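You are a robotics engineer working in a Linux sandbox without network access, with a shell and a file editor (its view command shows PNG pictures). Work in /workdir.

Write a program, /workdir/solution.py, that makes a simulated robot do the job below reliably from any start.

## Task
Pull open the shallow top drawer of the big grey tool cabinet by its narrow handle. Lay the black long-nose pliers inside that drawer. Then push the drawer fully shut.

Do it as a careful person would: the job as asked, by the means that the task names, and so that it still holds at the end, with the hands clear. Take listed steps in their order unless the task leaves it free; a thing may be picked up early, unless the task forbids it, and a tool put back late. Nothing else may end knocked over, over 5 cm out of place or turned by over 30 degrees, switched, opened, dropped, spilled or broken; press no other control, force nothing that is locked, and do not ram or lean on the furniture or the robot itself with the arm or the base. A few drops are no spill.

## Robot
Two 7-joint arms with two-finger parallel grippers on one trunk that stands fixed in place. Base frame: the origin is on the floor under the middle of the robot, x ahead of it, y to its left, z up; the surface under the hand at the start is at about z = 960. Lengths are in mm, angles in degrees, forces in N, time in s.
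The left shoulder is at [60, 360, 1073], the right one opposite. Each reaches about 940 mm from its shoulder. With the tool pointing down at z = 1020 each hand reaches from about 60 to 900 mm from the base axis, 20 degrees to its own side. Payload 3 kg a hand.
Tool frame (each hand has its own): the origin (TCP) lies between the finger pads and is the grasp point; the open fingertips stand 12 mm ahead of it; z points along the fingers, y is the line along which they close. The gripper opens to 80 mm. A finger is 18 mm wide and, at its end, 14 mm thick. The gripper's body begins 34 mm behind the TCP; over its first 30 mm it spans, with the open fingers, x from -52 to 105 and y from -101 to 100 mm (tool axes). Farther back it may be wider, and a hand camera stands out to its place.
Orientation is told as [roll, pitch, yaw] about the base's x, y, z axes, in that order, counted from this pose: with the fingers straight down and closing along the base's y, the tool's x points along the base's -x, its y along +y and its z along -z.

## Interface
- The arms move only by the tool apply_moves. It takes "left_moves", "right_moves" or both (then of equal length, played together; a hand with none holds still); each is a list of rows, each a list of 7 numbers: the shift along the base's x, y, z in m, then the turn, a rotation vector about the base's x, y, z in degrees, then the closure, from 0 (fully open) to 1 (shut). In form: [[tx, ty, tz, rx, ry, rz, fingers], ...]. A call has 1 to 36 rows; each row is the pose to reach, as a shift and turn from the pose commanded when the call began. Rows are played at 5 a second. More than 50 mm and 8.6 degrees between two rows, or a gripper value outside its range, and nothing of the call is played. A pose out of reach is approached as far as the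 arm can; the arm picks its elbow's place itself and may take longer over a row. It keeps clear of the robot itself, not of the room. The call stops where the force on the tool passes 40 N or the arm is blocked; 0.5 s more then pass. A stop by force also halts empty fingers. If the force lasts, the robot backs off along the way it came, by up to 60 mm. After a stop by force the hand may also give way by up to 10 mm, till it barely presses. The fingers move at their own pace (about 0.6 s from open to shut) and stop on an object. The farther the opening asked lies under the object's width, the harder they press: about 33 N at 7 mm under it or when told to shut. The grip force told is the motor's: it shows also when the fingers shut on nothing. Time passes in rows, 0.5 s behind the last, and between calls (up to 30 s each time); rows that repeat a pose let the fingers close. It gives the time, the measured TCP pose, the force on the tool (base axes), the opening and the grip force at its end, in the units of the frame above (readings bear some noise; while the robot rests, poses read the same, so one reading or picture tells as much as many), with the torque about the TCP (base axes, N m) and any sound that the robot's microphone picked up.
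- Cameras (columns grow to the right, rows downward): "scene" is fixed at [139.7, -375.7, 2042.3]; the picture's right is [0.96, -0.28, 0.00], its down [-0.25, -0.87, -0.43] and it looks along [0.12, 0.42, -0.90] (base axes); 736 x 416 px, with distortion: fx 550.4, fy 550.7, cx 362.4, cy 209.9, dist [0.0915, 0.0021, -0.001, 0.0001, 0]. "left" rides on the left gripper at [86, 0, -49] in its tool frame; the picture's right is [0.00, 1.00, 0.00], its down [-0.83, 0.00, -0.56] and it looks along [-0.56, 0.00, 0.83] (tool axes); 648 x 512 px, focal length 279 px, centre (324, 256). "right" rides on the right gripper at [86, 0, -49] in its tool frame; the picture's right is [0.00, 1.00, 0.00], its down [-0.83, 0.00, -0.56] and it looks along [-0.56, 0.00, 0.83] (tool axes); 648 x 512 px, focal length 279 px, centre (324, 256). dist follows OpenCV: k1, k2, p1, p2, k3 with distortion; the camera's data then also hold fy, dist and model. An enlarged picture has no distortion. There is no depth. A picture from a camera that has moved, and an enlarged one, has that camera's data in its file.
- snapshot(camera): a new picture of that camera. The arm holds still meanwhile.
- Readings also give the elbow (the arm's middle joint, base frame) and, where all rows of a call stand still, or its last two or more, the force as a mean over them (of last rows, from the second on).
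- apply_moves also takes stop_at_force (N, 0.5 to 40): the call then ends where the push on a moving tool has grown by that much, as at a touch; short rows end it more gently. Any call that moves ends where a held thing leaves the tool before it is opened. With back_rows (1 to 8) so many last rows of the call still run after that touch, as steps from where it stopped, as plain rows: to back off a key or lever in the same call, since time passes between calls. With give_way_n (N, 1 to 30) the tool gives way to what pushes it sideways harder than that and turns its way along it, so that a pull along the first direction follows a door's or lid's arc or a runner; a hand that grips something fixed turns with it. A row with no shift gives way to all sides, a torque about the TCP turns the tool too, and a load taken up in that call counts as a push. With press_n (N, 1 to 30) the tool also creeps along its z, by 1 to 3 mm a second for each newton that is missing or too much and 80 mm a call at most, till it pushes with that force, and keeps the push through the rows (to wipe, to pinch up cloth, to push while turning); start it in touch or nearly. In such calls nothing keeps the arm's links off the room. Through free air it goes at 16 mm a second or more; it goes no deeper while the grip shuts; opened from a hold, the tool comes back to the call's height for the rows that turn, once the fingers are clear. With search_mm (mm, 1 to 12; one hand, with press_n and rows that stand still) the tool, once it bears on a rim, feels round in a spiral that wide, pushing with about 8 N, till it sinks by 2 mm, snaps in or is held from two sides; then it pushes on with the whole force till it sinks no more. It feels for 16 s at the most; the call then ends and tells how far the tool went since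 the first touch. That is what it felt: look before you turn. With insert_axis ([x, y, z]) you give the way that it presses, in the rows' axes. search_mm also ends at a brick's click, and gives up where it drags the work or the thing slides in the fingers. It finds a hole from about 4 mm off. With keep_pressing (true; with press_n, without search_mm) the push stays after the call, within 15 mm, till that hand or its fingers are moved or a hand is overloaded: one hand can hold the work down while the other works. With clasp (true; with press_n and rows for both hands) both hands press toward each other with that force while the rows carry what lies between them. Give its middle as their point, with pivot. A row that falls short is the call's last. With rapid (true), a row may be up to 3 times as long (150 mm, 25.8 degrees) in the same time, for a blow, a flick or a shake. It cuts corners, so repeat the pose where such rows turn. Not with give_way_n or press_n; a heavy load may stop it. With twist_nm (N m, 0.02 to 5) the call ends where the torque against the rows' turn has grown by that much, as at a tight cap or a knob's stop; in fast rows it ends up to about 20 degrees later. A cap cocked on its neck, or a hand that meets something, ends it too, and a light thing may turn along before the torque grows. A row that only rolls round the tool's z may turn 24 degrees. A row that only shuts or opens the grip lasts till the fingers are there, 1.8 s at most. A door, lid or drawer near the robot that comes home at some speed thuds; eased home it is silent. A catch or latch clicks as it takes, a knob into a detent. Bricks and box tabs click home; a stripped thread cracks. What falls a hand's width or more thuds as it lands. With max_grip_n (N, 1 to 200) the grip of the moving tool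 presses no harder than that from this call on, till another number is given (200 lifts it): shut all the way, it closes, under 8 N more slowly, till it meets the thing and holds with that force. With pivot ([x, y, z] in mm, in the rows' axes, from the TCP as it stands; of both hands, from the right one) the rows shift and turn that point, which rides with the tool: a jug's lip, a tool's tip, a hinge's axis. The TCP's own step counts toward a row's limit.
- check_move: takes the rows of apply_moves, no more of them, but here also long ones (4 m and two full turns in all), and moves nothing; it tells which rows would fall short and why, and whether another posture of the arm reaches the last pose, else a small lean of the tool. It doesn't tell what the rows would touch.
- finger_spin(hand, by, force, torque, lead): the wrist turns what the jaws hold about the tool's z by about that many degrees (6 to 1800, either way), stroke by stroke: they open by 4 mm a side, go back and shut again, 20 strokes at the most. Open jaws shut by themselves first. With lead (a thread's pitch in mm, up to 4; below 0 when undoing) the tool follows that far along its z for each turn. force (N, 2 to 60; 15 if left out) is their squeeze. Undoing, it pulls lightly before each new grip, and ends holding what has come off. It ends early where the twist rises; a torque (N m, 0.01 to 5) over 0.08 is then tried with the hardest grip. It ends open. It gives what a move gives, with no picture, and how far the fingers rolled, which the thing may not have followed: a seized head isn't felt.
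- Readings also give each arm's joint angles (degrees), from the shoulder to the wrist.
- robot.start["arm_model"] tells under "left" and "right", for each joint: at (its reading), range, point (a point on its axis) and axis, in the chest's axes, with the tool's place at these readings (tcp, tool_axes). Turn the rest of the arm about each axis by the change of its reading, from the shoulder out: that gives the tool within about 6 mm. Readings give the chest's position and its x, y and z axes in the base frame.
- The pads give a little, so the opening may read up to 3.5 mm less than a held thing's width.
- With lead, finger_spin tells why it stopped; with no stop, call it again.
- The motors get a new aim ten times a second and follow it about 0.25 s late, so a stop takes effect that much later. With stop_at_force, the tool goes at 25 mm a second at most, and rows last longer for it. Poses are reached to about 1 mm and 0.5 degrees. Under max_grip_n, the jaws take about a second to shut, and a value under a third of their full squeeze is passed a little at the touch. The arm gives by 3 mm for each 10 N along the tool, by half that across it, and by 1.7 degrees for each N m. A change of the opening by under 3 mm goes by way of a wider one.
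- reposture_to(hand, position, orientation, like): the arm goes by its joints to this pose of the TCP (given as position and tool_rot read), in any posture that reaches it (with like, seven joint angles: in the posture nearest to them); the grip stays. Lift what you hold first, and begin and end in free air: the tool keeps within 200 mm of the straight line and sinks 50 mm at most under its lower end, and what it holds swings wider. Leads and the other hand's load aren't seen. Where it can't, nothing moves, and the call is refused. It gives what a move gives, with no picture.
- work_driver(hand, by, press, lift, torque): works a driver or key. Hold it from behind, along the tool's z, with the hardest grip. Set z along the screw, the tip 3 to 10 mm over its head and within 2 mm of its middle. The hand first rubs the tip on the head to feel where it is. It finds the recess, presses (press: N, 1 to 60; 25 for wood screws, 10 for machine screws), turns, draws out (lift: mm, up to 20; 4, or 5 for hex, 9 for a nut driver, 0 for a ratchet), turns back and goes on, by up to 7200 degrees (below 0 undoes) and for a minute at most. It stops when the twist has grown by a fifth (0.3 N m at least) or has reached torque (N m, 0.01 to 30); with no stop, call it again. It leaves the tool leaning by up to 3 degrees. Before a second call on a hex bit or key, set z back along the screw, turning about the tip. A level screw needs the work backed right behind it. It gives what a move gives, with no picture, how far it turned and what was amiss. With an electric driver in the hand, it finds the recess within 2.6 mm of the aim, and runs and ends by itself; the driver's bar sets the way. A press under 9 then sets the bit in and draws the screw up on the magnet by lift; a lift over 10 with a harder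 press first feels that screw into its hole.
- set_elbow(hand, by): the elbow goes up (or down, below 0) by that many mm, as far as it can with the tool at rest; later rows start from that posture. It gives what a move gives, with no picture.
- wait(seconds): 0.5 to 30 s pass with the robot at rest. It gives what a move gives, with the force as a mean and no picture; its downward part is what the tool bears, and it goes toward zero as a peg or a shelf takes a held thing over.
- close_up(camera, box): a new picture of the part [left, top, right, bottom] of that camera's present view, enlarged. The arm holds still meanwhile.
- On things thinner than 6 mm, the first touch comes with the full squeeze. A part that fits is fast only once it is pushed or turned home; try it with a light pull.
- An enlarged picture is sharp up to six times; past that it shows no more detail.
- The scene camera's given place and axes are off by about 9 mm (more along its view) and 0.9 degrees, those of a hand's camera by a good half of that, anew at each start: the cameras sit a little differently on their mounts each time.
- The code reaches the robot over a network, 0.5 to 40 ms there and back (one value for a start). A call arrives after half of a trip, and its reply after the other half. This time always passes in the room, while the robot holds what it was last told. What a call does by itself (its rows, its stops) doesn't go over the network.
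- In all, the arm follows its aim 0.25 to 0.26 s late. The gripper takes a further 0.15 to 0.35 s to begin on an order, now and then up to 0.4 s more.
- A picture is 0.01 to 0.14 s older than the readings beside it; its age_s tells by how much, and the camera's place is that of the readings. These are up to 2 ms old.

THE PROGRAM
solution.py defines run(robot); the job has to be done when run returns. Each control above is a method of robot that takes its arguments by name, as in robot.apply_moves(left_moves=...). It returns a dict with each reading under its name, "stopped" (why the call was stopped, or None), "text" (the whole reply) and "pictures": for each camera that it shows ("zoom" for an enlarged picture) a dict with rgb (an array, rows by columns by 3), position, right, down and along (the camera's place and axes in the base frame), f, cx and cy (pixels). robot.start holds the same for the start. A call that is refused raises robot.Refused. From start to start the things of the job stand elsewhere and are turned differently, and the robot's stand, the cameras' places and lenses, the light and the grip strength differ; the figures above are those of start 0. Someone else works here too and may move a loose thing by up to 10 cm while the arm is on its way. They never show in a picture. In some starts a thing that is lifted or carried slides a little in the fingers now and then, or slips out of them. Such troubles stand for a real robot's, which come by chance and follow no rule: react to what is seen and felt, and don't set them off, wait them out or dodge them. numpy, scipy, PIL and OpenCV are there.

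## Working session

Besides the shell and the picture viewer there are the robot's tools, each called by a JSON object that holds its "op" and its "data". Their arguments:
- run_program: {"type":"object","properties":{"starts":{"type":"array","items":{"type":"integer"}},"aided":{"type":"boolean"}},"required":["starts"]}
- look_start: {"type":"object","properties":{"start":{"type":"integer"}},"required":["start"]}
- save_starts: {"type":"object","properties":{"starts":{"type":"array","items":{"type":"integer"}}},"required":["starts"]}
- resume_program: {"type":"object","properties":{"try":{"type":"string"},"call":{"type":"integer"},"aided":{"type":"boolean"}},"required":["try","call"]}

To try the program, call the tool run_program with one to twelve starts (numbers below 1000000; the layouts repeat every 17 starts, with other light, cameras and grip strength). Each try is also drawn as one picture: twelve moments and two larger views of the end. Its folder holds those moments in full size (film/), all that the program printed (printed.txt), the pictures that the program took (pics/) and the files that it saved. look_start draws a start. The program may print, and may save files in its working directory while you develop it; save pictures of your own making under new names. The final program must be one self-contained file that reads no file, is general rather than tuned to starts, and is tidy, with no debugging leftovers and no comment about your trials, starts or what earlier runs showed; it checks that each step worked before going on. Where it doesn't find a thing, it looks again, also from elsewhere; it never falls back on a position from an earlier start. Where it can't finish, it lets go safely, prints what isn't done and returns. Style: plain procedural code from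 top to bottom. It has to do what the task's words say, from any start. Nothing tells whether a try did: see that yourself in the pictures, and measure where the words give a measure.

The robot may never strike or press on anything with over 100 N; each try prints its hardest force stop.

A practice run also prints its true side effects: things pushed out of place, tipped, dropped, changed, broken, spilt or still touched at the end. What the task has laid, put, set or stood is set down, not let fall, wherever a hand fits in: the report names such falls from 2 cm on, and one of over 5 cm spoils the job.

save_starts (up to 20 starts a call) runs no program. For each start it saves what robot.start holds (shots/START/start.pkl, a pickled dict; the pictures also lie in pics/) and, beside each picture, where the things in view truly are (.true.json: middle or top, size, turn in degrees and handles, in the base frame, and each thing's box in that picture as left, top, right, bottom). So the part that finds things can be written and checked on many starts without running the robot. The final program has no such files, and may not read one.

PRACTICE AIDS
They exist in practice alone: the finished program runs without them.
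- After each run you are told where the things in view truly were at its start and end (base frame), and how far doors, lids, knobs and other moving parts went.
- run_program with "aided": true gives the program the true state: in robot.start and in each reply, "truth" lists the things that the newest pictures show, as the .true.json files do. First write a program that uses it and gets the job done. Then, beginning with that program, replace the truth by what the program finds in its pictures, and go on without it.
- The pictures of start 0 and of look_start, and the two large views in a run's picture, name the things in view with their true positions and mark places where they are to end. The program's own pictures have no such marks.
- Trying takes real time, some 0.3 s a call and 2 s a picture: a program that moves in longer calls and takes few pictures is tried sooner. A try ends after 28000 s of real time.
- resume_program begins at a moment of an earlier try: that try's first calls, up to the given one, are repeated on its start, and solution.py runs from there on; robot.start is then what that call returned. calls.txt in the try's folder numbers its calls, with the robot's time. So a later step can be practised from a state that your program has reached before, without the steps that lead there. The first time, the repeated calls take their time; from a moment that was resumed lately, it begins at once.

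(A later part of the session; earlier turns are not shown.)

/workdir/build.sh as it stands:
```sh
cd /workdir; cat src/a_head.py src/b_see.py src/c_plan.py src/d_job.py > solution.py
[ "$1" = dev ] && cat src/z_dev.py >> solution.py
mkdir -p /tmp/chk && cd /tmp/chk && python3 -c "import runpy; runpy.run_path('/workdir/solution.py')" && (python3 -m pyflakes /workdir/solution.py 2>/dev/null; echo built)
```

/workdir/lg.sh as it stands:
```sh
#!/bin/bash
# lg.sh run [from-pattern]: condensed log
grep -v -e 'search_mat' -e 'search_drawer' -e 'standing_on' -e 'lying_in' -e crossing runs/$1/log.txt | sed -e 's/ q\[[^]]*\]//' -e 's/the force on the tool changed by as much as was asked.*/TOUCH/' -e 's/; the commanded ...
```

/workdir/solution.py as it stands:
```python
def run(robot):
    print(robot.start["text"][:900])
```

{"op": "resume_program", "data": {"try": "028_start206", "call": 59, "aided": true}}

```text
start 206: the program ran to its end; ended at 113 s after 0 calls; force stops 0; side effects: none; picture: runs/031_start206/film.png
truly, at the start (base frame, mm): top tool cabinet drawer middle [751.0, -480.0, 872.0], slid to 0.0 (shut 0.0, open 375.0); long-nose pliers middle [916.0, -246.0, 966.0], turned 170.0 degrees; hand brush middle [710.0, -588.0, 999.0], turned -90.0 degrees; parts scale tare button middle [624.0, 45.0, 759.0], slid to -0.0 (shut 0.0, open 2.0)
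truly, at the end (base frame, mm): top tool cabinet drawer middle [465.0, -480.0, 872.0], slid to 285.8 (shut 0.0, open 375.0); long-nose pliers middle [776.0, -247.0, 966.0], turned 166.0 degrees; top tool cabinet drawer inside top [555.0, -480.0, 852.0], turned -90.0 degrees; pliers handle middle [780.0, -271.0, 966.0], turned to -0.0 degrees (shut 0.0, open 30.0); nut driver middle [505.0, -310.0, 867.0], turned 0.0 degrees; cross screwdriver middle [505.0, -480.0, 867.0], turned 0.0 degrees; second tool cabinet drawer middle [751.0, -480.0, 779.0], slid to 0.0 (shut 0.0, open 375.0); hand brush middle [710.0, -588.0, 999.0], turned -90.0 degrees; third tool cabinet drawer middle [751.0, -480.0, 685.0], slid to 0.0 (shut 0.0, open 375.0); hex key set middle [505.0, -650.0, 866.0], turned 0.0 degrees; parts scale tare button middle [624.0, 45.0, 759.0], slid to -0.0 (shut 0.0, open 2.0); dustpan middle [910.0, -638.0, 992.0], turned -90.0 degrees; fourth tool cabinet drawer middle [751.0, -480.0, 592.0], slid to 0.0 (shut 0.0, open 375.0)
truly, parts that move: top tool cabinet drawer slides from 0 (shut) to 375 (open) mm: 0 at the start, 0 to 285.8 on the way, 285.8 at the end; parts scale tare button slides from 0 (shut) to 2 (open) mm: -0 at the start, -0 to -0 on the way, -0 at the end; second tool cabinet drawer slides from 0 (shut) to 375 (open) mm: 0 at the start, 0 to 0 on the way, 0 at the end; pliers handle turns from 0 (shut) to 30 (open) degrees: -0 at the start, -0 to -0 on the way, -0 at the end; third tool cabinet drawer slides from 0 (shut) to 375 (open) mm: 0 at the start, 0 to 0 on the way, 0 at the end; fourth tool cabinet drawer slides from 0 (shut) to 375 (open) mm: 0 at the start, 0 to 0 on the way, 0 at the end; top right small parts cabinet drawer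 slides from 0 (shut) to 117 (open) mm: 0 at the start, 0 to 0 on the way, 0 at the end; middle right small parts cabinet drawer slides from 0 (shut) to 117 (open) mm: 0 at the start, 0 to 0 on the way, 0 at the end
time: 113.4
left_position: [399.9, 360.5, 1350.7]
left_tool_rot: [-0.2, 0.5, 0.3]
left_wrist_force: [-1.8, -0.1, 0.6]
left_torque: [0.03, -0.14, 0.06]
left_finger_gap: 62.1
left_finger_force: 0.0
left_joint angles: [19.5, -33.1, -12.0, 107.8, -6.4, 105.1, 8.1]
left_elbow: [-33.7, 408.4, 1382.8]
right_position: [652.7, -318.7, 1000.3]
right_tool_rot: [-0.1, -0.5, -2.6]
right_wrist_force: [0.0, -0.2, 0.2]
right_torque: [0.01, -0.05, 0.04]
right_finger_gap: 0.0
right_finger_force: 16.4
right_joint angles: [-7.2, 12.2, 11.7, 114.0, -3.3, 53.7, 8.9]
right_elbow: [208.4, -363.3, 1363.0]
right joints allow a turn about the tool's z of: [110.0, -220.0]
chest position: [-1.0, -0.1, 1073.0]
chest axes: [[1.0, -0.0001, 0.0008], [0.0001, 1.0, 0.0001], [-0.0008, -0.0001, 1.0]]
stopped in row 10 (right hand): the held thing left the tool; the commanded pose is now the measured one
```

{"op": "resume_program", "data": {"try": "028_start206", "call": 91}}

```text
start 206: the program ran to its end; ended at 174 s after 0 calls; force stops 0; side effects: tool cabinet drawer6 is still touched; picture: runs/032_start206/film.png
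truly, at the start (base frame, mm): top tool cabinet drawer middle [751.0, -480.0, 872.0], slid to 0.0 (shut 0.0, open 375.0); long-nose pliers middle [916.0, -246.0, 966.0], turned 170.0 degrees; hand brush middle [710.0, -588.0, 999.0], turned -90.0 degrees; parts scale tare button middle [624.0, 45.0, 759.0], slid to -0.0 (shut 0.0, open 2.0)
truly, at the end (base frame, mm): top tool cabinet drawer middle [751.0, -480.0, 872.0], slid to -0.0 (shut 0.0, open 375.0); long-nose pliers middle [776.0, -258.0, 966.0], turned 165.0 degrees; pliers handle middle [778.0, -282.0, 966.0], turned to 0.5 degrees (shut 0.0, open 30.0); nut driver middle [792.0, -310.0, 867.0], turned 0.0 degrees; parts scale tare button middle [624.0, 45.0, 759.0], slid to -0.0 (shut 0.0, open 2.0); second tool cabinet drawer middle [751.0, -480.0, 779.0], slid to 0.0 (shut 0.0, open 375.0); third tool cabinet drawer middle [751.0, -480.0, 685.0], slid to 0.0 (shut 0.0, open 375.0); parts scale middle [710.0, 100.0, 749.0], turned -90.0 degrees; hand brush middle [710.0, -588.0, 999.0], turned -90.0 degrees; fourth tool cabinet drawer middle [751.0, -480.0, 592.0], slid to 0.0 (shut 0.0, open 375.0)
truly, parts that move: top tool cabinet drawer slides from 0 (shut) to 375 (open) mm: 0 at the start, 0 to 285.8 on the way, -0 at the end; parts scale tare button slides from 0 (shut) to 2 (open) mm: -0 at the start, -0 to -0 on the way, -0 at the end; pliers handle turns from 0 (shut) to 30 (open) degrees: -0 at the start, -0 to 0.5 on the way, 0.5 at the end; second tool cabinet drawer slides from 0 (shut) to 375 (open) mm: 0 at the start, 0 to 0 on the way, 0 at the end; third tool cabinet drawer slides from 0 (shut) to 375 (open) mm: 0 at the start, 0 to 0 on the way, 0 at the end; fourth tool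 cabinet drawer slides from 0 (shut) to 375 (open) mm: 0 at the start, 0 to 0 on the way, 0 at the end; top right small parts cabinet drawer slides from 0 (shut) to 117 (open) mm: 0 at the start, 0 to 0 on the way, 0 at the end; middle right small parts cabinet drawer slides from 0 (shut) to 117 (open) mm: 0 at the start, 0 to 0 on the way, 0 at the end
time: 173.5
left_position: [571.4, -225.4, 914.1]
left_tool_rot: [89.9, -0.4, -111.3]
left_wrist_force: [-3.1, 1.4, 0.5]
left_torque: [0.01, -0.05, 0.09]
left_finger_gap: 0.1
left_finger_force: 15.3
left_joint angles: [48.6, 43.9, 7.7, 98.4, -142.0, 61.5, 63.7]
left_elbow: [235.3, 141.4, 1244.8]
right_position: [398.3, -359.8, 1357.4]
right_tool_rot: [-0.1, 0.4, 0.2]
right_wrist_force: [0.4, 0.1, -0.7]
right_torque: [-0.01, -0.01, 0.04]
right_finger_gap: 80.0
right_finger_force: 0.0
right_joint angles: [-9.1, -32.2, 5.5, 106.8, 2.9, 105.7, -3.8]
right_elbow: [-33.5, -335.6, 1382.7]
left joints allow a turn about the tool's z of: [320.0, -70.0]
chest position: [-0.1, 0.1, 1073.1]
chest axes: [[1.0, 0.0, 0.0001], [0.0, 1.0, -0.0001], [-0.0001, 0.0001, 1.0]]
heard: click
stopped in row 20 (left hand): the force on the tool changed by as much as was asked; the commanded pose now lies on the
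```

```bash
cd /workdir && for d in runs/029_* runs/030_* runs/024_*; do grep -A4 "touch_handle" $d/log.txt | tail -9 | head -4 | grep TOUCH -c >/dev/null; ./lg.sh $(basename $d) 130 | tail -9 | head -3; echo; done | head -40
```

```text
      183.1 l n4 [294.8, -118.3, 916.7] [90.0, -0.1, -90.1] F[-5.3, -0.8, 2.3] g0.0 
      187.8 l n21 [541.4, -119.3, 915.6] [89.9, -0.1, -90.2] F[-3.8, -0.2, -2.1] g0.0 
      192.6 l n23 [573.6, -119.1, 916.1] [90.0, -0.1, -90.0] F[-2.9, 0.8, 1.6] g0.0 ['heard: click', "stopped in row 21 (left hand

      215.2 l n3 [292.8, -221.8, 916.8] [89.6, 0.0, -112.4] F[-4.0, 1.1, -1.1] g0.0 
      219.9 l n21 [538.6, -222.4, 916.2] [89.7, 0.0, -112.3] F[-4.3, 1.2, 1.3] g0.0 
      224.8 l n23 [571.1, -223.6, 917.2] [89.8, 0.0, -112.1] F[0.0, 0.9, -0.3] g0.0 ['heard: click', "stopped in row 22 (left hand

      145.1 l n3 [294.1, -223.2, 916.9] [90.1, 0.0, -112.3] F[-3.8, 0.2, 0.4] g0.0 
      149.8 l n21 [538.7, -223.2, 917.0] [90.0, 0.0, -112.3] F[-3.0, -3.1, -2.7] g0.0 
      154.8 l n23 [571.2, -223.9, 917.2] [90.1, 0.0, -112.0] F[-2.5, 0.9, 0.8] g0.0 ['heard: click', "stopped in row 22 (left hand

      145.7 l n3 [243.5, -118.4, 917.0] [90.0, 0.0, -90.2] F[-4.7, 2.5, 2.4] g0.0 
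      150.4 l n21 [491.3, -119.3, 916.5] [89.9, 0.0, -90.3] F[-3.9, -0.7, -0.9] g0.0 
      155.3 l n23 [523.7, -119.5, 916.1] [90.0, 0.0, -90.2] F[-2.2, 0.2, 0.3] g0.0 ['heard: click', "stopped in row 22 (left hand)

      126.4 l n3 [179.2, -120.6, 913.7] [90.0, -0.1, -90.3] F[-4.9, -0.4, 0.9] g0.1 
      130.5 l n18 [391.7, -120.9, 913.7] [89.9, -0.1, -90.4] F[-4.2, -0.2, -3.4] g0.1 
      135.4 l n23 [423.7, -120.7, 913.5] [90.0, -0.1, -90.1] F[-0.2, 1.0, -0.2] g0.1 ['heard: click', "stopped in row 22 (left han

      92.8 l n3 [179.9, -119.0, 914.7] [89.9, 0.0, -90.5] F[-5.4, 1.2, 1.9] g0.1 
      96.9 l n18 [391.1, -120.3, 914.0] [89.9, 0.1, -90.6] F[-3.3, -1.1, -0.7] g0.1 
      101.8 l n23 [423.4, -120.2, 914.3] [90.0, 0.0, -90.4] F[-0.4, 0.4, 1.0] g0.1 ['heard: click', "stopped in row 22 (left hand)

      144.8 l n3 [291.0, -222.3, 916.0] [89.5, 0.1, -112.4] F[-5.7, 0.4, -0.3] g0.2 
      149.6 l n21 [538.5, -222.9, 916.1] [89.5, 0.1, -112.4] F[-2.8, -0.7, 0.5] g0.2 
      154.6 l n23 [571.2, -223.1, 914.9] [89.6, 0.1, -112.2] F[-0.9, 0.2, -0.4] g0.2 ['heard: click', "stopped in row 22 (left han

      142.0 l n3 [243.9, -120.5, 917.1] [90.0, 0.1, -90.4] F[-5.2, -2.3, 0.4] g0.2 
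      146.7 l n21 [492.1, -121.7, 916.6] [90.0, 0.2, -90.2] F[-4.1, 2.6, -0.5] g0.2 
      151.4 l n22 [523.5, -121.4, 916.7] [90.0, 0.3, -90.0] F[-2.7, 1.2, -0.4] g0.2 ['heard: click', "stopped in row 21 (left hand

      135.1 l n3 [296.5, -119.5, 916.9] [90.0, 0.4, -90.0] F[-5.6, 4.0, 1.3] g0.4 
      139.8 l n21 [541.2, -119.7, 916.5] [90.1, 0.3, -90.1] F[-3.9, -1.8, 1.5] g0.4 
      144.6 l n23 [573.8, -118.7, 917.8] [90.1, 0.3, -90.0] F[-0.4, -1.4, -0.5] g0.4 ['heard: click', "stopped in row 21 (left han

      132.2 l n3 [244.7, -120.9, 915.8] [89.9, 0.1, -90.3] F[-6.0, 1.0, 1.3] g0.1 
      136.9 l n21 [492.4, -121.1, 915.6] [89.9, 0.1, -90.3] F[-4.1, 0.7, 0.3] g0.1 
      141.6 l n22 [523.8, -121.0, 914.8] [90.0, 0.1, -90.2] F[-2.4, 1.1, 0.4] g0.1 ['heard: click', "stopped in row 21 (left hand)
```

```bash
cd /workdir; ./build.sh dev
```

```text
built
```

{"op": "run_program", "data": {"starts": [212,213,214,215,216,217,218,219,220,221,222,223], "aided": true}}

```text
start 212: the program ran to its end; ended at 135 s after 68 calls; force stops 0; side effects: none; picture: runs/033_start212/film.png
truly, at the start (base frame, mm): top tool cabinet drawer middle [601.0, -130.0, 872.0], slid to 0.0 (shut 0.0, open 375.0); long-nose pliers middle [703.0, 104.0, 966.0], turned 147.0 degrees; hand brush middle [560.0, -164.0, 999.0], turned -90.0 degrees; pliers handle middle [698.0, 80.0, 966.0], turned to -0.0 degrees (shut 0.0, open 30.0); dustpan middle [760.0, -214.0, 992.0], turned -90.0 degrees; pinion gear middle [806.0, 387.0, 912.0], turned 83.0 degrees; pinion gear middle [803.0, 412.0, 912.0], turned -9.0 degrees; pinion gear middle [837.0, 413.0, 912.0], turned -113.0 degrees; pinion gear middle [808.0, 443.0, 912.0], turned 115.0 degrees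; top right small parts cabinet drawer middle [850.0, 413.0, 925.0], slid to 0.0 (shut 0.0, open 117.0)
truly, at the end (base frame, mm): top tool cabinet drawer middle [601.0, -130.0, 872.0], slid to -0.0 (shut 0.0, open 375.0); long-nose pliers middle [607.0, -40.0, 858.0], turned -180.0 degrees; hand brush middle [560.0, -164.0, 999.0], turned -90.0 degrees
truly, parts that move: top tool cabinet drawer slides from 0 (shut) to 375 (open) mm: 0 at the start, 0 to 253 on the way, -0 at the end; pliers handle turns from 0 (shut) to 30 (open) degrees: -0 at the start, -0 to -0 on the way, -0 at the end; top right small parts cabinet drawer slides from 0 (shut) to 117 (open) mm: 0 at the start, 0 to 0 on the way, 0 at the end; second tool cabinet drawer slides from 0 (shut) to 375 (open) mm: 0 at the start, 0 to 0 on the way, 0 at the end; third tool cabinet drawer slides from 0 (shut) to 375 (open) mm: 0 at the start, 0 to 0 on the way, 0 at the end; fourth tool cabinet drawer slides from 0 (shut) to 375 (open) mm: 0 at the start, 0 to 0 on the way, 0 at the end; middle right small parts cabinet drawer slides from 0 (shut) to 117 (open) mm: 0 at the start, 0 to 0 on the way, 0 at the end; bottom right small parts cabinet drawer slides from 0 (shut) to 117 (open) mm: 0 at the start, 0 to 0 on the way, 0 at the end
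Done: the pliers lie in the top drawer and it is shut.

start 213: the program ran to its end; ended at 226 s after 129 calls; force stops 0; side effects: none; picture: runs/033_start213/film.png
truly, at the start (base frame, mm): top tool cabinet drawer middle [751.0, -130.0, 872.0], slid to 0.0 (shut 0.0, open 375.0); long-nose pliers middle [788.0, 111.0, 966.0], turned -147.0 degrees; hand brush middle [710.0, -140.0, 999.0], turned -90.0 degrees; dustpan middle [910.0, -190.0, 992.0], turned -90.0 degrees; pliers handle middle [807.0, 98.0, 966.0], turned to -0.0 degrees (shut 0.0, open 30.0); second tool cabinet drawer middle [751.0, -130.0, 779.0], slid to 0.0 (shut 0.0, open 375.0)
truly, at the end (base frame, mm): top tool cabinet drawer middle [751.0, -130.0, 872.0], slid to -0.0 (shut 0.0, open 375.0); long-nose pliers middle [783.0, -31.0, 858.0], turned -179.0 degrees; hand brush middle [710.0, -140.0, 999.0], turned -90.0 degrees
truly, parts that move: top tool cabinet drawer slides from 0 (shut) to 375 (open) mm: 0 at the start, 0 to 286.7 on the way, -0 at the end; pliers handle turns from 0 (shut) to 30 (open) degrees: -0 at the start, -0 to 0.8 on the way, 0.3 at the end; second tool cabinet drawer slides from 0 (shut) to 375 (open) mm: 0 at the start, 0 to 0 on the way, 0 at the end; third tool cabinet drawer slides from 0 (shut) to 375 (open) mm: 0 at the start, 0 to 0 on the way, 0 at the end; fourth tool cabinet drawer slides from 0 (shut) to 375 (open) mm: 0 at the start, 0 to 0 on the way, 0 at the end; top right small parts cabinet drawer slides from 0 (shut) to 117 (open) mm: 0 at the start, 0 to 0 on the way, 0 at the end; middle right small parts cabinet drawer slides from 0 (shut) to 117 (open) mm: 0 at the start, 0 to 0 on the way, 0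 at the end; bottom right small parts cabinet drawer slides from 0 (shut) to 117 (open) mm: 0 at the start, 0 to 0 on the way, 0 at the end
The pliers slipped out of the fingers; looking for them.
The pliers slipped out of the fingers; looking for them.
The pliers slipped out of the fingers; looking for them.
Done: the pliers lie in the top drawer and it is shut.

start 214: the program ran to its end; ended at 114 s after 53 calls; force stops 0; side effects: none; picture: runs/033_start214/film.png
truly, at the start (base frame, mm): top tool cabinet drawer middle [701.0, -180.0, 872.0], slid to 0.0 (shut 0.0, open 375.0); long-nose pliers middle [771.0, 74.0, 966.0], turned 35.0 degrees; hand brush middle [660.0, -227.0, 999.0], turned -90.0 degrees; pliers handle middle [751.0, 87.0, 966.0], turned to -0.0 degrees (shut 0.0, open 30.0); dustpan middle [860.0, -277.0, 992.0], turned -90.0 degrees; pinion gear middle [906.0, 337.0, 912.0], turned 83.0 degrees; pinion gear middle [903.0, 362.0, 912.0], turned -9.0 degrees; second tool cabinet drawer middle [701.0, -180.0, 779.0], slid to 0.0 (shut 0.0, open 375.0); pinion gear middle [933.0, 333.0, 912.0], turned -37.0 degrees; pinion gear middle [908.0, 393.0, 912.0], turned 115.0 degrees; pinion gear middle [937.0, 363.0, 912.0], turned -113.0 degrees; top right small parts cabinet drawer middle [950.0, 363.0, 925.0], slid to 0.0 (shut 0.0, open 117.0)
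truly, at the end (base frame, mm): top tool cabinet drawer middle [701.0, -180.0, 872.0], slid to -0.0 (shut 0.0, open 375.0); long-nose pliers middle [719.0, -103.0, 858.0], turned 0.0 degrees; hand brush middle [660.0, -227.0, 999.0], turned -90.0 degrees
truly, parts that move: top tool cabinet drawer slides from 0 (shut) to 375 (open) mm: 0 at the start, 0 to 287.9 on the way, -0 at the end; pliers handle turns from 0 (shut) to 30 (open) degrees: -0 at the start, -0 to -0 on the way, -0 at the end; second tool cabinet drawer slides from 0 (shut) to 375 (open) mm: 0 at the start, 0 to 0 on the way, 0 at the end; top right small parts cabinet drawer slides from 0 (shut) to 117 (open) mm: 0 at the start, 0 to 0 on the way, 0 at the end; light switch rocker turns from -7 (shut) to 7 (open) degrees: 7 at the start, 7 to 7 on the way, 7 at the end; third tool cabinet drawer slides from 0 (shut) to 375 (open) mm: 0 at the start, 0 to 0 on the way, 0 at the end; fourth tool cabinet drawer slides from 0 (shut) to 375 (open) mm: 0 at the start, 0 to 0 on the way, 0 at the end; middle right small parts cabinet drawer slides from 0 (shut) to 117 (open) mm: 0 at the start, 0 to 0 on the way, 0 at the end
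Done: the pliers lie in the top drawer and it is shut.

start 215: the program ran to its end; ended at 115 s after 54 calls; force stops 0; side effects: none; picture: runs/033_start215/film.png
truly, at the start (base frame, mm): top tool cabinet drawer middle [701.0, -130.0, 872.0], slid to 0.0 (shut 0.0, open 375.0); long-nose pliers middle [681.0, 59.0, 966.0], turned 74.0 degrees; hand brush middle [660.0, -212.0, 999.0], turned -90.0 degrees; pliers handle middle [658.0, 57.0, 966.0], turned to -0.0 degrees (shut 0.0, open 30.0); pinion gear middle [906.0, 387.0, 912.0], turned 83.0 degrees; dustpan middle [860.0, -262.0, 992.0], turned -90.0 degrees; pinion gear middle [903.0, 412.0, 912.0], turned -9.0 degrees; parts scale tare button middle [574.0, 395.0, 759.0], slid to -0.0 (shut 0.0, open 2.0)
truly, at the end (base frame, mm): top tool cabinet drawer middle [701.0, -130.0, 872.0], slid to -0.0 (shut 0.0, open 375.0); long-nose pliers middle [729.0, -29.0, 858.0], turned 180.0 degrees; hand brush middle [660.0, -212.0, 999.0], turned -90.0 degrees
truly, parts that move: top tool cabinet drawer slides from 0 (shut) to 375 (open) mm: 0 at the start, 0 to 287.6 on the way, -0 at the end; pliers handle turns from 0 (shut) to 30 (open) degrees: -0 at the start, -0 to -0 on the way, -0 at the end; parts scale tare button slides from 0 (shut) to 2 (open) mm: -0 at the start, -0 to -0 on the way, -0 at the end; second tool cabinet drawer slides from 0 (shut) to 375 (open) mm: 0 at the start, 0 to 0 on the way, 0 at the end; third tool cabinet drawer slides from 0 (shut) to 375 (open) mm: 0 at the start, 0 to 0 on the way, 0 at the end; fourth tool cabinet drawer slides from 0 (shut) to 375 (open) mm: 0 at the start, 0 to 0 on the way, 0 at the end; top right small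 parts cabinet drawer slides from 0 (shut) to 117 (open) mm: 0 at the start, 0 to 0 on the way, 0 at the end
Done: the pliers lie in the top drawer and it is shut.

start 216: the program ran to its end; ended at 123 s after 55 calls; force stops 0; side effects: none; picture: runs/033_start216/film.png
truly, at the start (base frame, mm): top tool cabinet drawer middle [701.0, -130.0, 872.0], slid to 0.0 (shut 0.0, open 375.0); long-nose pliers middle [821.0, 121.0, 966.0], turned -4.0 degrees; hand brush middle [660.0, -129.0, 999.0], turned -90.0 degrees; pliers handle middle [813.0, 144.0, 966.0], turned to -0.0 degrees (shut 0.0, open 30.0)
truly, at the end (base frame, mm): top tool cabinet drawer middle [701.0, -130.0, 872.0], slid to -0.0 (shut 0.0, open 375.0); long-nose pliers middle [722.0, -31.0, 858.0], turned -179.0 degrees; hand brush middle [660.0, -129.0, 999.0], turned -90.0 degrees
truly, parts that move: top tool cabinet drawer slides from 0 (shut) to 375 (open) mm: 0 at the start, 0 to 288.4 on the way, -0 at the end; pliers handle turns from 0 (shut) to 30 (open) degrees: -0 at the start, -0 to 0.2 on the way, -0 at the end; second tool cabinet drawer slides from 0 (shut) to 375 (open) mm: 0 at the start, 0 to 0 on the way, 0 at the end; third tool cabinet drawer slides from 0 (shut) to 375 (open) mm: 0 at the start, 0 to 0 on the way, 0 at the end; fourth tool cabinet drawer slides from 0 (shut) to 375 (open) mm: 0 at the start, 0 to 0 on the way, 0 at the end; top right small parts cabinet drawer slides from 0 (shut) to 117 (open) mm: 0 at the start, 0 to 0 on the way, 0 at the end; middle right small parts cabinet drawer slides from 0 (shut) to 117 (open) mm: 0 at the start, 0 to 0 on the way, 0 at the end
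Done: the pliers lie in the top drawer and it is shut.

start 217: the program ran to its end; ended at 123 s after 55 calls; force stops 0; side effects: none; picture: runs/033_start217/film.png
truly, at the start (base frame, mm): top tool cabinet drawer middle [701.0, -130.0, 872.0], slid to 0.0 (shut 0.0, open 375.0); long-nose pliers middle [767.0, 110.0, 966.0], turned 63.0 degrees; hand brush middle [660.0, -202.0, 999.0], turned -90.0 degrees; pliers handle middle [743.0, 112.0, 966.0], turned to -0.0 degrees (shut 0.0, open 30.0); dustpan middle [860.0, -252.0, 992.0], turned -90.0 degrees; second tool cabinet drawer middle [701.0, -130.0, 779.0], slid to 0.0 (shut 0.0, open 375.0)
truly, at the end (base frame, mm): top tool cabinet drawer middle [701.0, -130.0, 872.0], slid to -0.0 (shut 0.0, open 375.0); long-nose pliers middle [718.0, -30.0, 858.0], turned 180.0 degrees; hand brush middle [660.0, -202.0, 999.0], turned -90.0 degrees
truly, parts that move: top tool cabinet drawer slides from 0 (shut) to 375 (open) mm: 0 at the start, 0 to 288.6 on the way, -0 at the end; pliers handle turns from 0 (shut) to 30 (open) degrees: -0 at the start, -0 to -0 on the way, -0 at the end; second tool cabinet drawer slides from 0 (shut) to 375 (open) mm: 0 at the start, 0 to 0 on the way, 0 at the end; third tool cabinet drawer slides from 0 (shut) to 375 (open) mm: 0 at the start, 0 to 0 on the way, 0 at the end; fourth tool cabinet drawer slides from 0 (shut) to 375 (open) mm: 0 at the start, 0 to 0 on the way, 0 at the end; top right small parts cabinet drawer slides from 0 (shut) to 117 (open) mm: 0 at the start, 0 to 0 on the way, 0 at the end; middle right small parts cabinet drawer slides from 0 (shut) to 117 (open) mm: 0 at the start, 0 to 0 on the way, 0 at the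 end; parts scale tare button slides from 0 (shut) to 2 (open) mm: -0 at the start, -0 to -0 on the way, -0 at the end
Done: the pliers lie in the top drawer and it is shut.

start 218: the program ran to its end; ended at 139 s after 71 calls; force stops 0; side effects: none; picture: runs/033_start218/film.png
truly, at the start (base frame, mm): top tool cabinet drawer middle [751.0, -180.0, 872.0], slid to 0.0 (shut 0.0, open 375.0); long-nose pliers middle [716.0, 75.0, 966.0], turned -178.0 degrees; hand brush middle [710.0, -190.0, 999.0], turned -90.0 degrees; pliers handle middle [725.0, 53.0, 966.0], turned to -0.0 degrees (shut 0.0, open 30.0); dustpan middle [910.0, -240.0, 992.0], turned -90.0 degrees
truly, at the end (base frame, mm): top tool cabinet drawer middle [751.0, -180.0, 872.0], slid to -0.0 (shut 0.0, open 375.0); long-nose pliers middle [779.0, -90.0, 858.0], turned 180.0 degrees; hand brush middle [710.0, -190.0, 999.0], turned -90.0 degrees
truly, parts that move: top tool cabinet drawer slides from 0 (shut) to 375 (open) mm: 0 at the start, 0 to 288.1 on the way, -0 at the end; pliers handle turns from 0 (shut) to 30 (open) degrees: -0 at the start, -0 to 0.8 on the way, -0 at the end; second tool cabinet drawer slides from 0 (shut) to 375 (open) mm: 0 at the start, 0 to 0 on the way, 0 at the end; third tool cabinet drawer slides from 0 (shut) to 375 (open) mm: 0 at the start, 0 to 0 on the way, 0 at the end; fourth tool cabinet drawer slides from 0 (shut) to 375 (open) mm: 0 at the start, 0 to 0 on the way, 0 at the end; top right small parts cabinet drawer slides from 0 (shut) to 117 (open) mm: 0 at the start, 0 to 0 on the way, 0 at the end; parts scale tare button slides from 0 (shut) to 2 (open) mm: -0 at the start, -0 to -0 on the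 way, -0 at the end; middle right small parts cabinet drawer slides from 0 (shut) to 117 (open) mm: 0 at the start, 0 to 0 on the way, 0 at the end
The pliers slipped out of the fingers; looking for them.
Done: the pliers lie in the top drawer and it is shut.

start 219: the program ran to its end; ended at 114 s after 54 calls; force stops 0; side effects: none; picture: runs/033_start219/film.png
truly, at the start (base frame, mm): top tool cabinet drawer middle [651.0, -130.0, 872.0], slid to 0.0 (shut 0.0, open 375.0); long-nose pliers middle [689.0, 154.0, 966.0], turned -4.0 degrees; hand brush middle [610.0, -63.0, 999.0], turned -90.0 degrees; pliers handle middle [681.0, 177.0, 966.0], turned to -0.0 degrees (shut 0.0, open 30.0); dustpan middle [810.0, -113.0, 992.0], turned -90.0 degrees; second tool cabinet drawer middle [651.0, -130.0, 779.0], slid to 0.0 (shut 0.0, open 375.0)
truly, at the end (base frame, mm): top tool cabinet drawer middle [651.0, -130.0, 872.0], slid to -0.0 (shut 0.0, open 375.0); long-nose pliers middle [689.0, -50.0, 858.0], turned -1.0 degrees; hand brush middle [610.0, -63.0, 999.0], turned -90.0 degrees
truly, parts that move: top tool cabinet drawer slides from 0 (shut) to 375 (open) mm: 0 at the start, 0 to 289.3 on the way, -0 at the end; pliers handle turns from 0 (shut) to 30 (open) degrees: -0 at the start, -0 to 0.4 on the way, 0.4 at the end; second tool cabinet drawer slides from 0 (shut) to 375 (open) mm: 0 at the start, 0 to 0 on the way, 0 at the end; third tool cabinet drawer slides from 0 (shut) to 375 (open) mm: 0 at the start, 0 to 0 on the way, 0 at the end; fourth tool cabinet drawer slides from 0 (shut) to 375 (open) mm: 0 at the start, 0 to 0 on the way, 0 at the end; top right small parts cabinet drawer slides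 from 0 (shut) to 117 (open) mm: 0 at the start, 0 to 0 on the way, 0 at the end; middle right small parts cabinet drawer slides from 0 (shut) to 117 (open) mm: 0 at the start, 0 to 0 on the way, 0 at the end; parts scale tare button slides from 0 (shut) to 2 (open) mm: -0 at the start, -0 to -0 on the way, -0 at the end
Done: the pliers lie in the top drawer and it is shut.

start 220: the program ran to its end; ended at 237 s after 105 calls; force stops 0; side effects: pliers black was dropped, not set down; long-nose pliers was let fall 14 cm into its place; picture: runs/033_start220/film.png
truly, at the start (base frame, mm): top tool cabinet drawer middle [751.0, -130.0, 872.0], slid to 0.0 (shut 0.0, open 375.0); long-nose pliers middle [732.0, 104.0, 966.0], turned 22.0 degrees; hand brush middle [710.0, -139.0, 999.0], turned -90.0 degrees; pliers handle middle [716.0, 121.0, 966.0], turned to -0.0 degrees (shut 0.0, open 30.0); dustpan middle [910.0, -189.0, 992.0], turned -90.0 degrees; second tool cabinet drawer middle [751.0, -130.0, 779.0], slid to 0.0 (shut 0.0, open 375.0); pinion gear middle [956.0, 387.0, 912.0], turned 83.0 degrees; pinion gear middle [953.0, 412.0, 912.0], turned -9.0 degrees
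truly, at the end (base frame, mm): top tool cabinet drawer middle [751.0, -130.0, 872.0], slid to -0.0 (shut 0.0, open 375.0); long-nose pliers middle [841.0, 49.0, 870.0], turned -152.0 degrees; hand brush middle [710.0, -139.0, 999.0], turned -90.0 degrees
truly, parts that move: top tool cabinet drawer slides from 0 (shut) to 375 (open) mm: 0 at the start, 0 to 287.7 on the way, -0 at the end; pliers handle turns from 0 (shut) to 30 (open) degrees: -0 at the start, -0 to 29.9 on the way, 4.3 at the end; second tool cabinet drawer slides from 0 (shut) to 375 (open) mm: 0 at the start, 0 to 0 on the way, 0 at the end; third tool cabinet drawer slides from 0 (shut) to 375 (open) mm: 0 at the start, 0 to 0 on the way, 0 at the end; fourth tool cabinet drawer slides from 0 (shut) to 375 (open) mm: 0 at the start, 0 to 0 on the way, 0 at the end; top right small parts cabinet drawer slides from 0 (shut) to 117 (open) mm: 0 at the start, 0 to 0 on the way, 0 at the end; parts scale tare button slides from 0 (shut) to 2 (open) mm: -0 at the start, -0 to -0 on the way, -0 at the end; middle right small parts cabinet drawer slides from 0 (shut) to 117 (open) mm: 0 at the start, 0 to 0 on the way, 0 at the end
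The pliers slipped out of the fingers; looking for them.
The pliers lie in the drawer as they slipped in; the hand could not lay them anew.
Done: the pliers lie in the top drawer and it is shut.

start 221: the program ran to its end; ended at 148 s after 78 calls; force stops 0; side effects: none; picture: runs/033_start221/film.png
truly, at the start (base frame, mm): top tool cabinet drawer middle [601.0, -130.0, 872.0], slid to 0.0 (shut 0.0, open 375.0); long-nose pliers middle [592.0, 161.0, 966.0], turned -180.0 degrees; hand brush middle [560.0, -68.0, 999.0], turned -90.0 degrees; pliers handle middle [601.0, 139.0, 966.0], turned to -0.0 degrees (shut 0.0, open 30.0); dustpan middle [760.0, -118.0, 992.0], turned -90.0 degrees; pinion gear middle [806.0, 387.0, 912.0], turned 83.0 degrees; pinion gear middle [803.0, 412.0, 912.0], turned -9.0 degrees; pinion gear middle [833.0, 383.0, 912.0], turned -37.0 degrees; pinion gear middle [808.0, 443.0, 912.0], turned 115.0 degrees; pinion gear middle [837.0, 413.0, 912.0], turned -113.0 degrees; top right small parts cabinet drawer middle [850.0, 413.0, 925.0], slid to 0.0 (shut 0.0, open 117.0); pinion gear middle [838.0, 445.0, 912.0], turned 85.0 degrees; bearing bush middle [804.0, 494.0, 910.0], turned -62.0 degrees; bearing bush middle [806.0, 530.0, 910.0], turned -134.0 degrees; parts scale tare button middle [474.0, 395.0, 759.0], slid to -0.0 (shut 0.0, open 2.0); second tool cabinet drawer middle [601.0, -130.0, 779.0], slid to 0.0 (shut 0.0, open 375.0)
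truly, at the end (base frame, mm): top tool cabinet drawer middle [601.0, -130.0, 872.0], slid to -0.0 (shut 0.0, open 375.0); long-nose pliers middle [606.0, -44.0, 858.0], turned -177.0 degrees; hand brush middle [560.0, -68.0, 999.0], turned -90.0 degrees
truly, parts that move: top tool cabinet drawer slides from 0 (shut) to 375 (open) mm: 0 at the start, 0 to 253.2 on the way, -0 at the end; pliers handle turns from 0 (shut) to 30 (open) degrees: -0 at the start, -0 to 2 on the way, 2 at the end; top right small parts cabinet drawer slides from 0 (shut) to 117 (open) mm: 0 at the start, 0 to 0 on the way, 0 at the end; parts scale tare button slides from 0 (shut) to 2 (open) mm: -0 at the start, -0 to -0 on the way, -0 at the end; second tool cabinet drawer slides from 0 (shut) to 375 (open) mm: 0 at the start, 0 to 0 on the way, 0 at the end; third tool cabinet drawer slides from 0 (shut) to 375 (open) mm: 0 at the start, 0 to 0 on the way, 0 at the end; fourth tool cabinet drawer slides from 0 (shut) to 375 (open) mm: 0 at the start, 0 to 0 on the way, 0 at the end; middle right small parts cabinet drawer slides from 0 (shut) to 117 (open) mm: 0 at the start, 0 to 0 on the way, 0 at the end
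Done: the pliers lie in the top drawer and it is shut.

start 222: the program ran to its end; ended at 112 s after 53 calls; force stops 0; side effects: none; picture: runs/033_start222/film.png
truly, at the start (base frame, mm): top tool cabinet drawer middle [601.0, -130.0, 872.0], slid to 0.0 (shut 0.0, open 375.0); long-nose pliers middle [734.0, 67.0, 966.0], turned 157.0 degrees; hand brush middle [560.0, -224.0, 999.0], turned -90.0 degrees; pliers handle middle [734.0, 43.0, 966.0], turned to -0.0 degrees (shut 0.0, open 30.0); dustpan middle [760.0, -274.0, 992.0], turned -90.0 degrees; pinion gear middle [806.0, 387.0, 912.0], turned 83.0 degrees; pinion gear middle [803.0, 412.0, 912.0], turned -9.0 degrees; pinion gear middle [833.0, 383.0, 912.0], turned -37.0 degrees; pinion gear middle [808.0, 443.0, 912.0], turned 115.0 degrees; top right small parts cabinet drawer middle [850.0, 413.0, 925.0], slid to 0.0 (shut 0.0, open 117.0)
truly, at the end (base frame, mm): top tool cabinet drawer middle [601.0, -130.0, 872.0], slid to -0.0 (shut 0.0, open 375.0); long-nose pliers middle [615.0, -38.0, 858.0], turned 179.0 degrees; hand brush middle [560.0, -224.0, 999.0], turned -90.0 degrees
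truly, parts that move: top tool cabinet drawer slides from 0 (shut) to 375 (open) mm: 0 at the start, 0 to 253.5 on the way, -0 at the end; pliers handle turns from 0 (shut) to 30 (open) degrees: -0 at the start, -0 to -0 on the way, -0 at the end; top right small parts cabinet drawer slides from 0 (shut) to 117 (open) mm: 0 at the start, 0 to 0 on the way, 0 at the end; second tool cabinet drawer slides from 0 (shut) to 375 (open) mm: 0 at the start, 0 to 0 on the way, 0 at the end; third tool cabinet drawer slides from 0 (shut) to 375 (open) mm: 0 at the start, 0 to 0 on the way, 0 at the end; fourth tool cabinet drawer slides from 0 (shut) to 375 (open) mm: 0 at the start, 0 to 0 on the way, 0 at the end; middle right small parts cabinet drawer slides from 0 (shut) to 117 (open) mm: 0 at the start, 0 to 0 on the way, 0 at the end; bottom right small parts cabinet drawer slides from 0 (shut) to 117 (open) mm: 0 at the start, 0 to 0 on the way, 0 at the end
Done: the pliers lie in the top drawer and it is shut.

start 223: the program ran to its end; ended at 223 s after 117 calls; force stops 1, the hardest at 40 N; side effects: none; picture: runs/033_start223/film.png
truly, at the start (base frame, mm): top tool cabinet drawer middle [751.0, -480.0, 872.0], slid to 0.0 (shut 0.0, open 375.0); long-nose pliers middle [916.0, -246.0, 966.0], turned 170.0 degrees; hand brush middle [710.0, -588.0, 999.0], turned -90.0 degrees
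truly, at the end (base frame, mm): top tool cabinet drawer middle [751.0, -480.0, 872.0], slid to -0.0 (shut 0.0, open 375.0); long-nose pliers middle [787.0, -381.0, 858.0], turned -180.0 degrees
truly, parts that move: top tool cabinet drawer slides from 0 (shut) to 375 (open) mm: 0 at the start, 0 to 287.6 on the way, -0 at the end; parts scale tare button slides from 0 (shut) to 2 (open) mm: -0 at the start, -0 to -0 on the way, -0 at the end; second tool cabinet drawer slides from 0 (shut) to 375 (open) mm: 0 at the start, 0 to 0 on the way, 0 at the end; pliers handle turns from 0 (shut) to 30 (open) degrees: -0 at the start, -0 to 2.6 on the way, -0 at the end; third tool cabinet drawer slides from 0 (shut) to 375 (open) mm: 0 at the start, 0 to 0 on the way, 0 at the end; fourth tool cabinet drawer slides from 0 (shut) to 375 (open) mm: 0 at the start, 0 to 0 on the way, 0 at the end; top right small parts cabinet drawer slides from 0 (shut) to 117 (open) mm: 0 at the start, 0 to 0 on the way, 0 at the end; light switch rocker turns from -7 (shut) to 7 (open) degrees: 7 at the start, 7 to 7 on the way, 7 at the end
Done: the pliers lie in the top drawer and it is shut.
```

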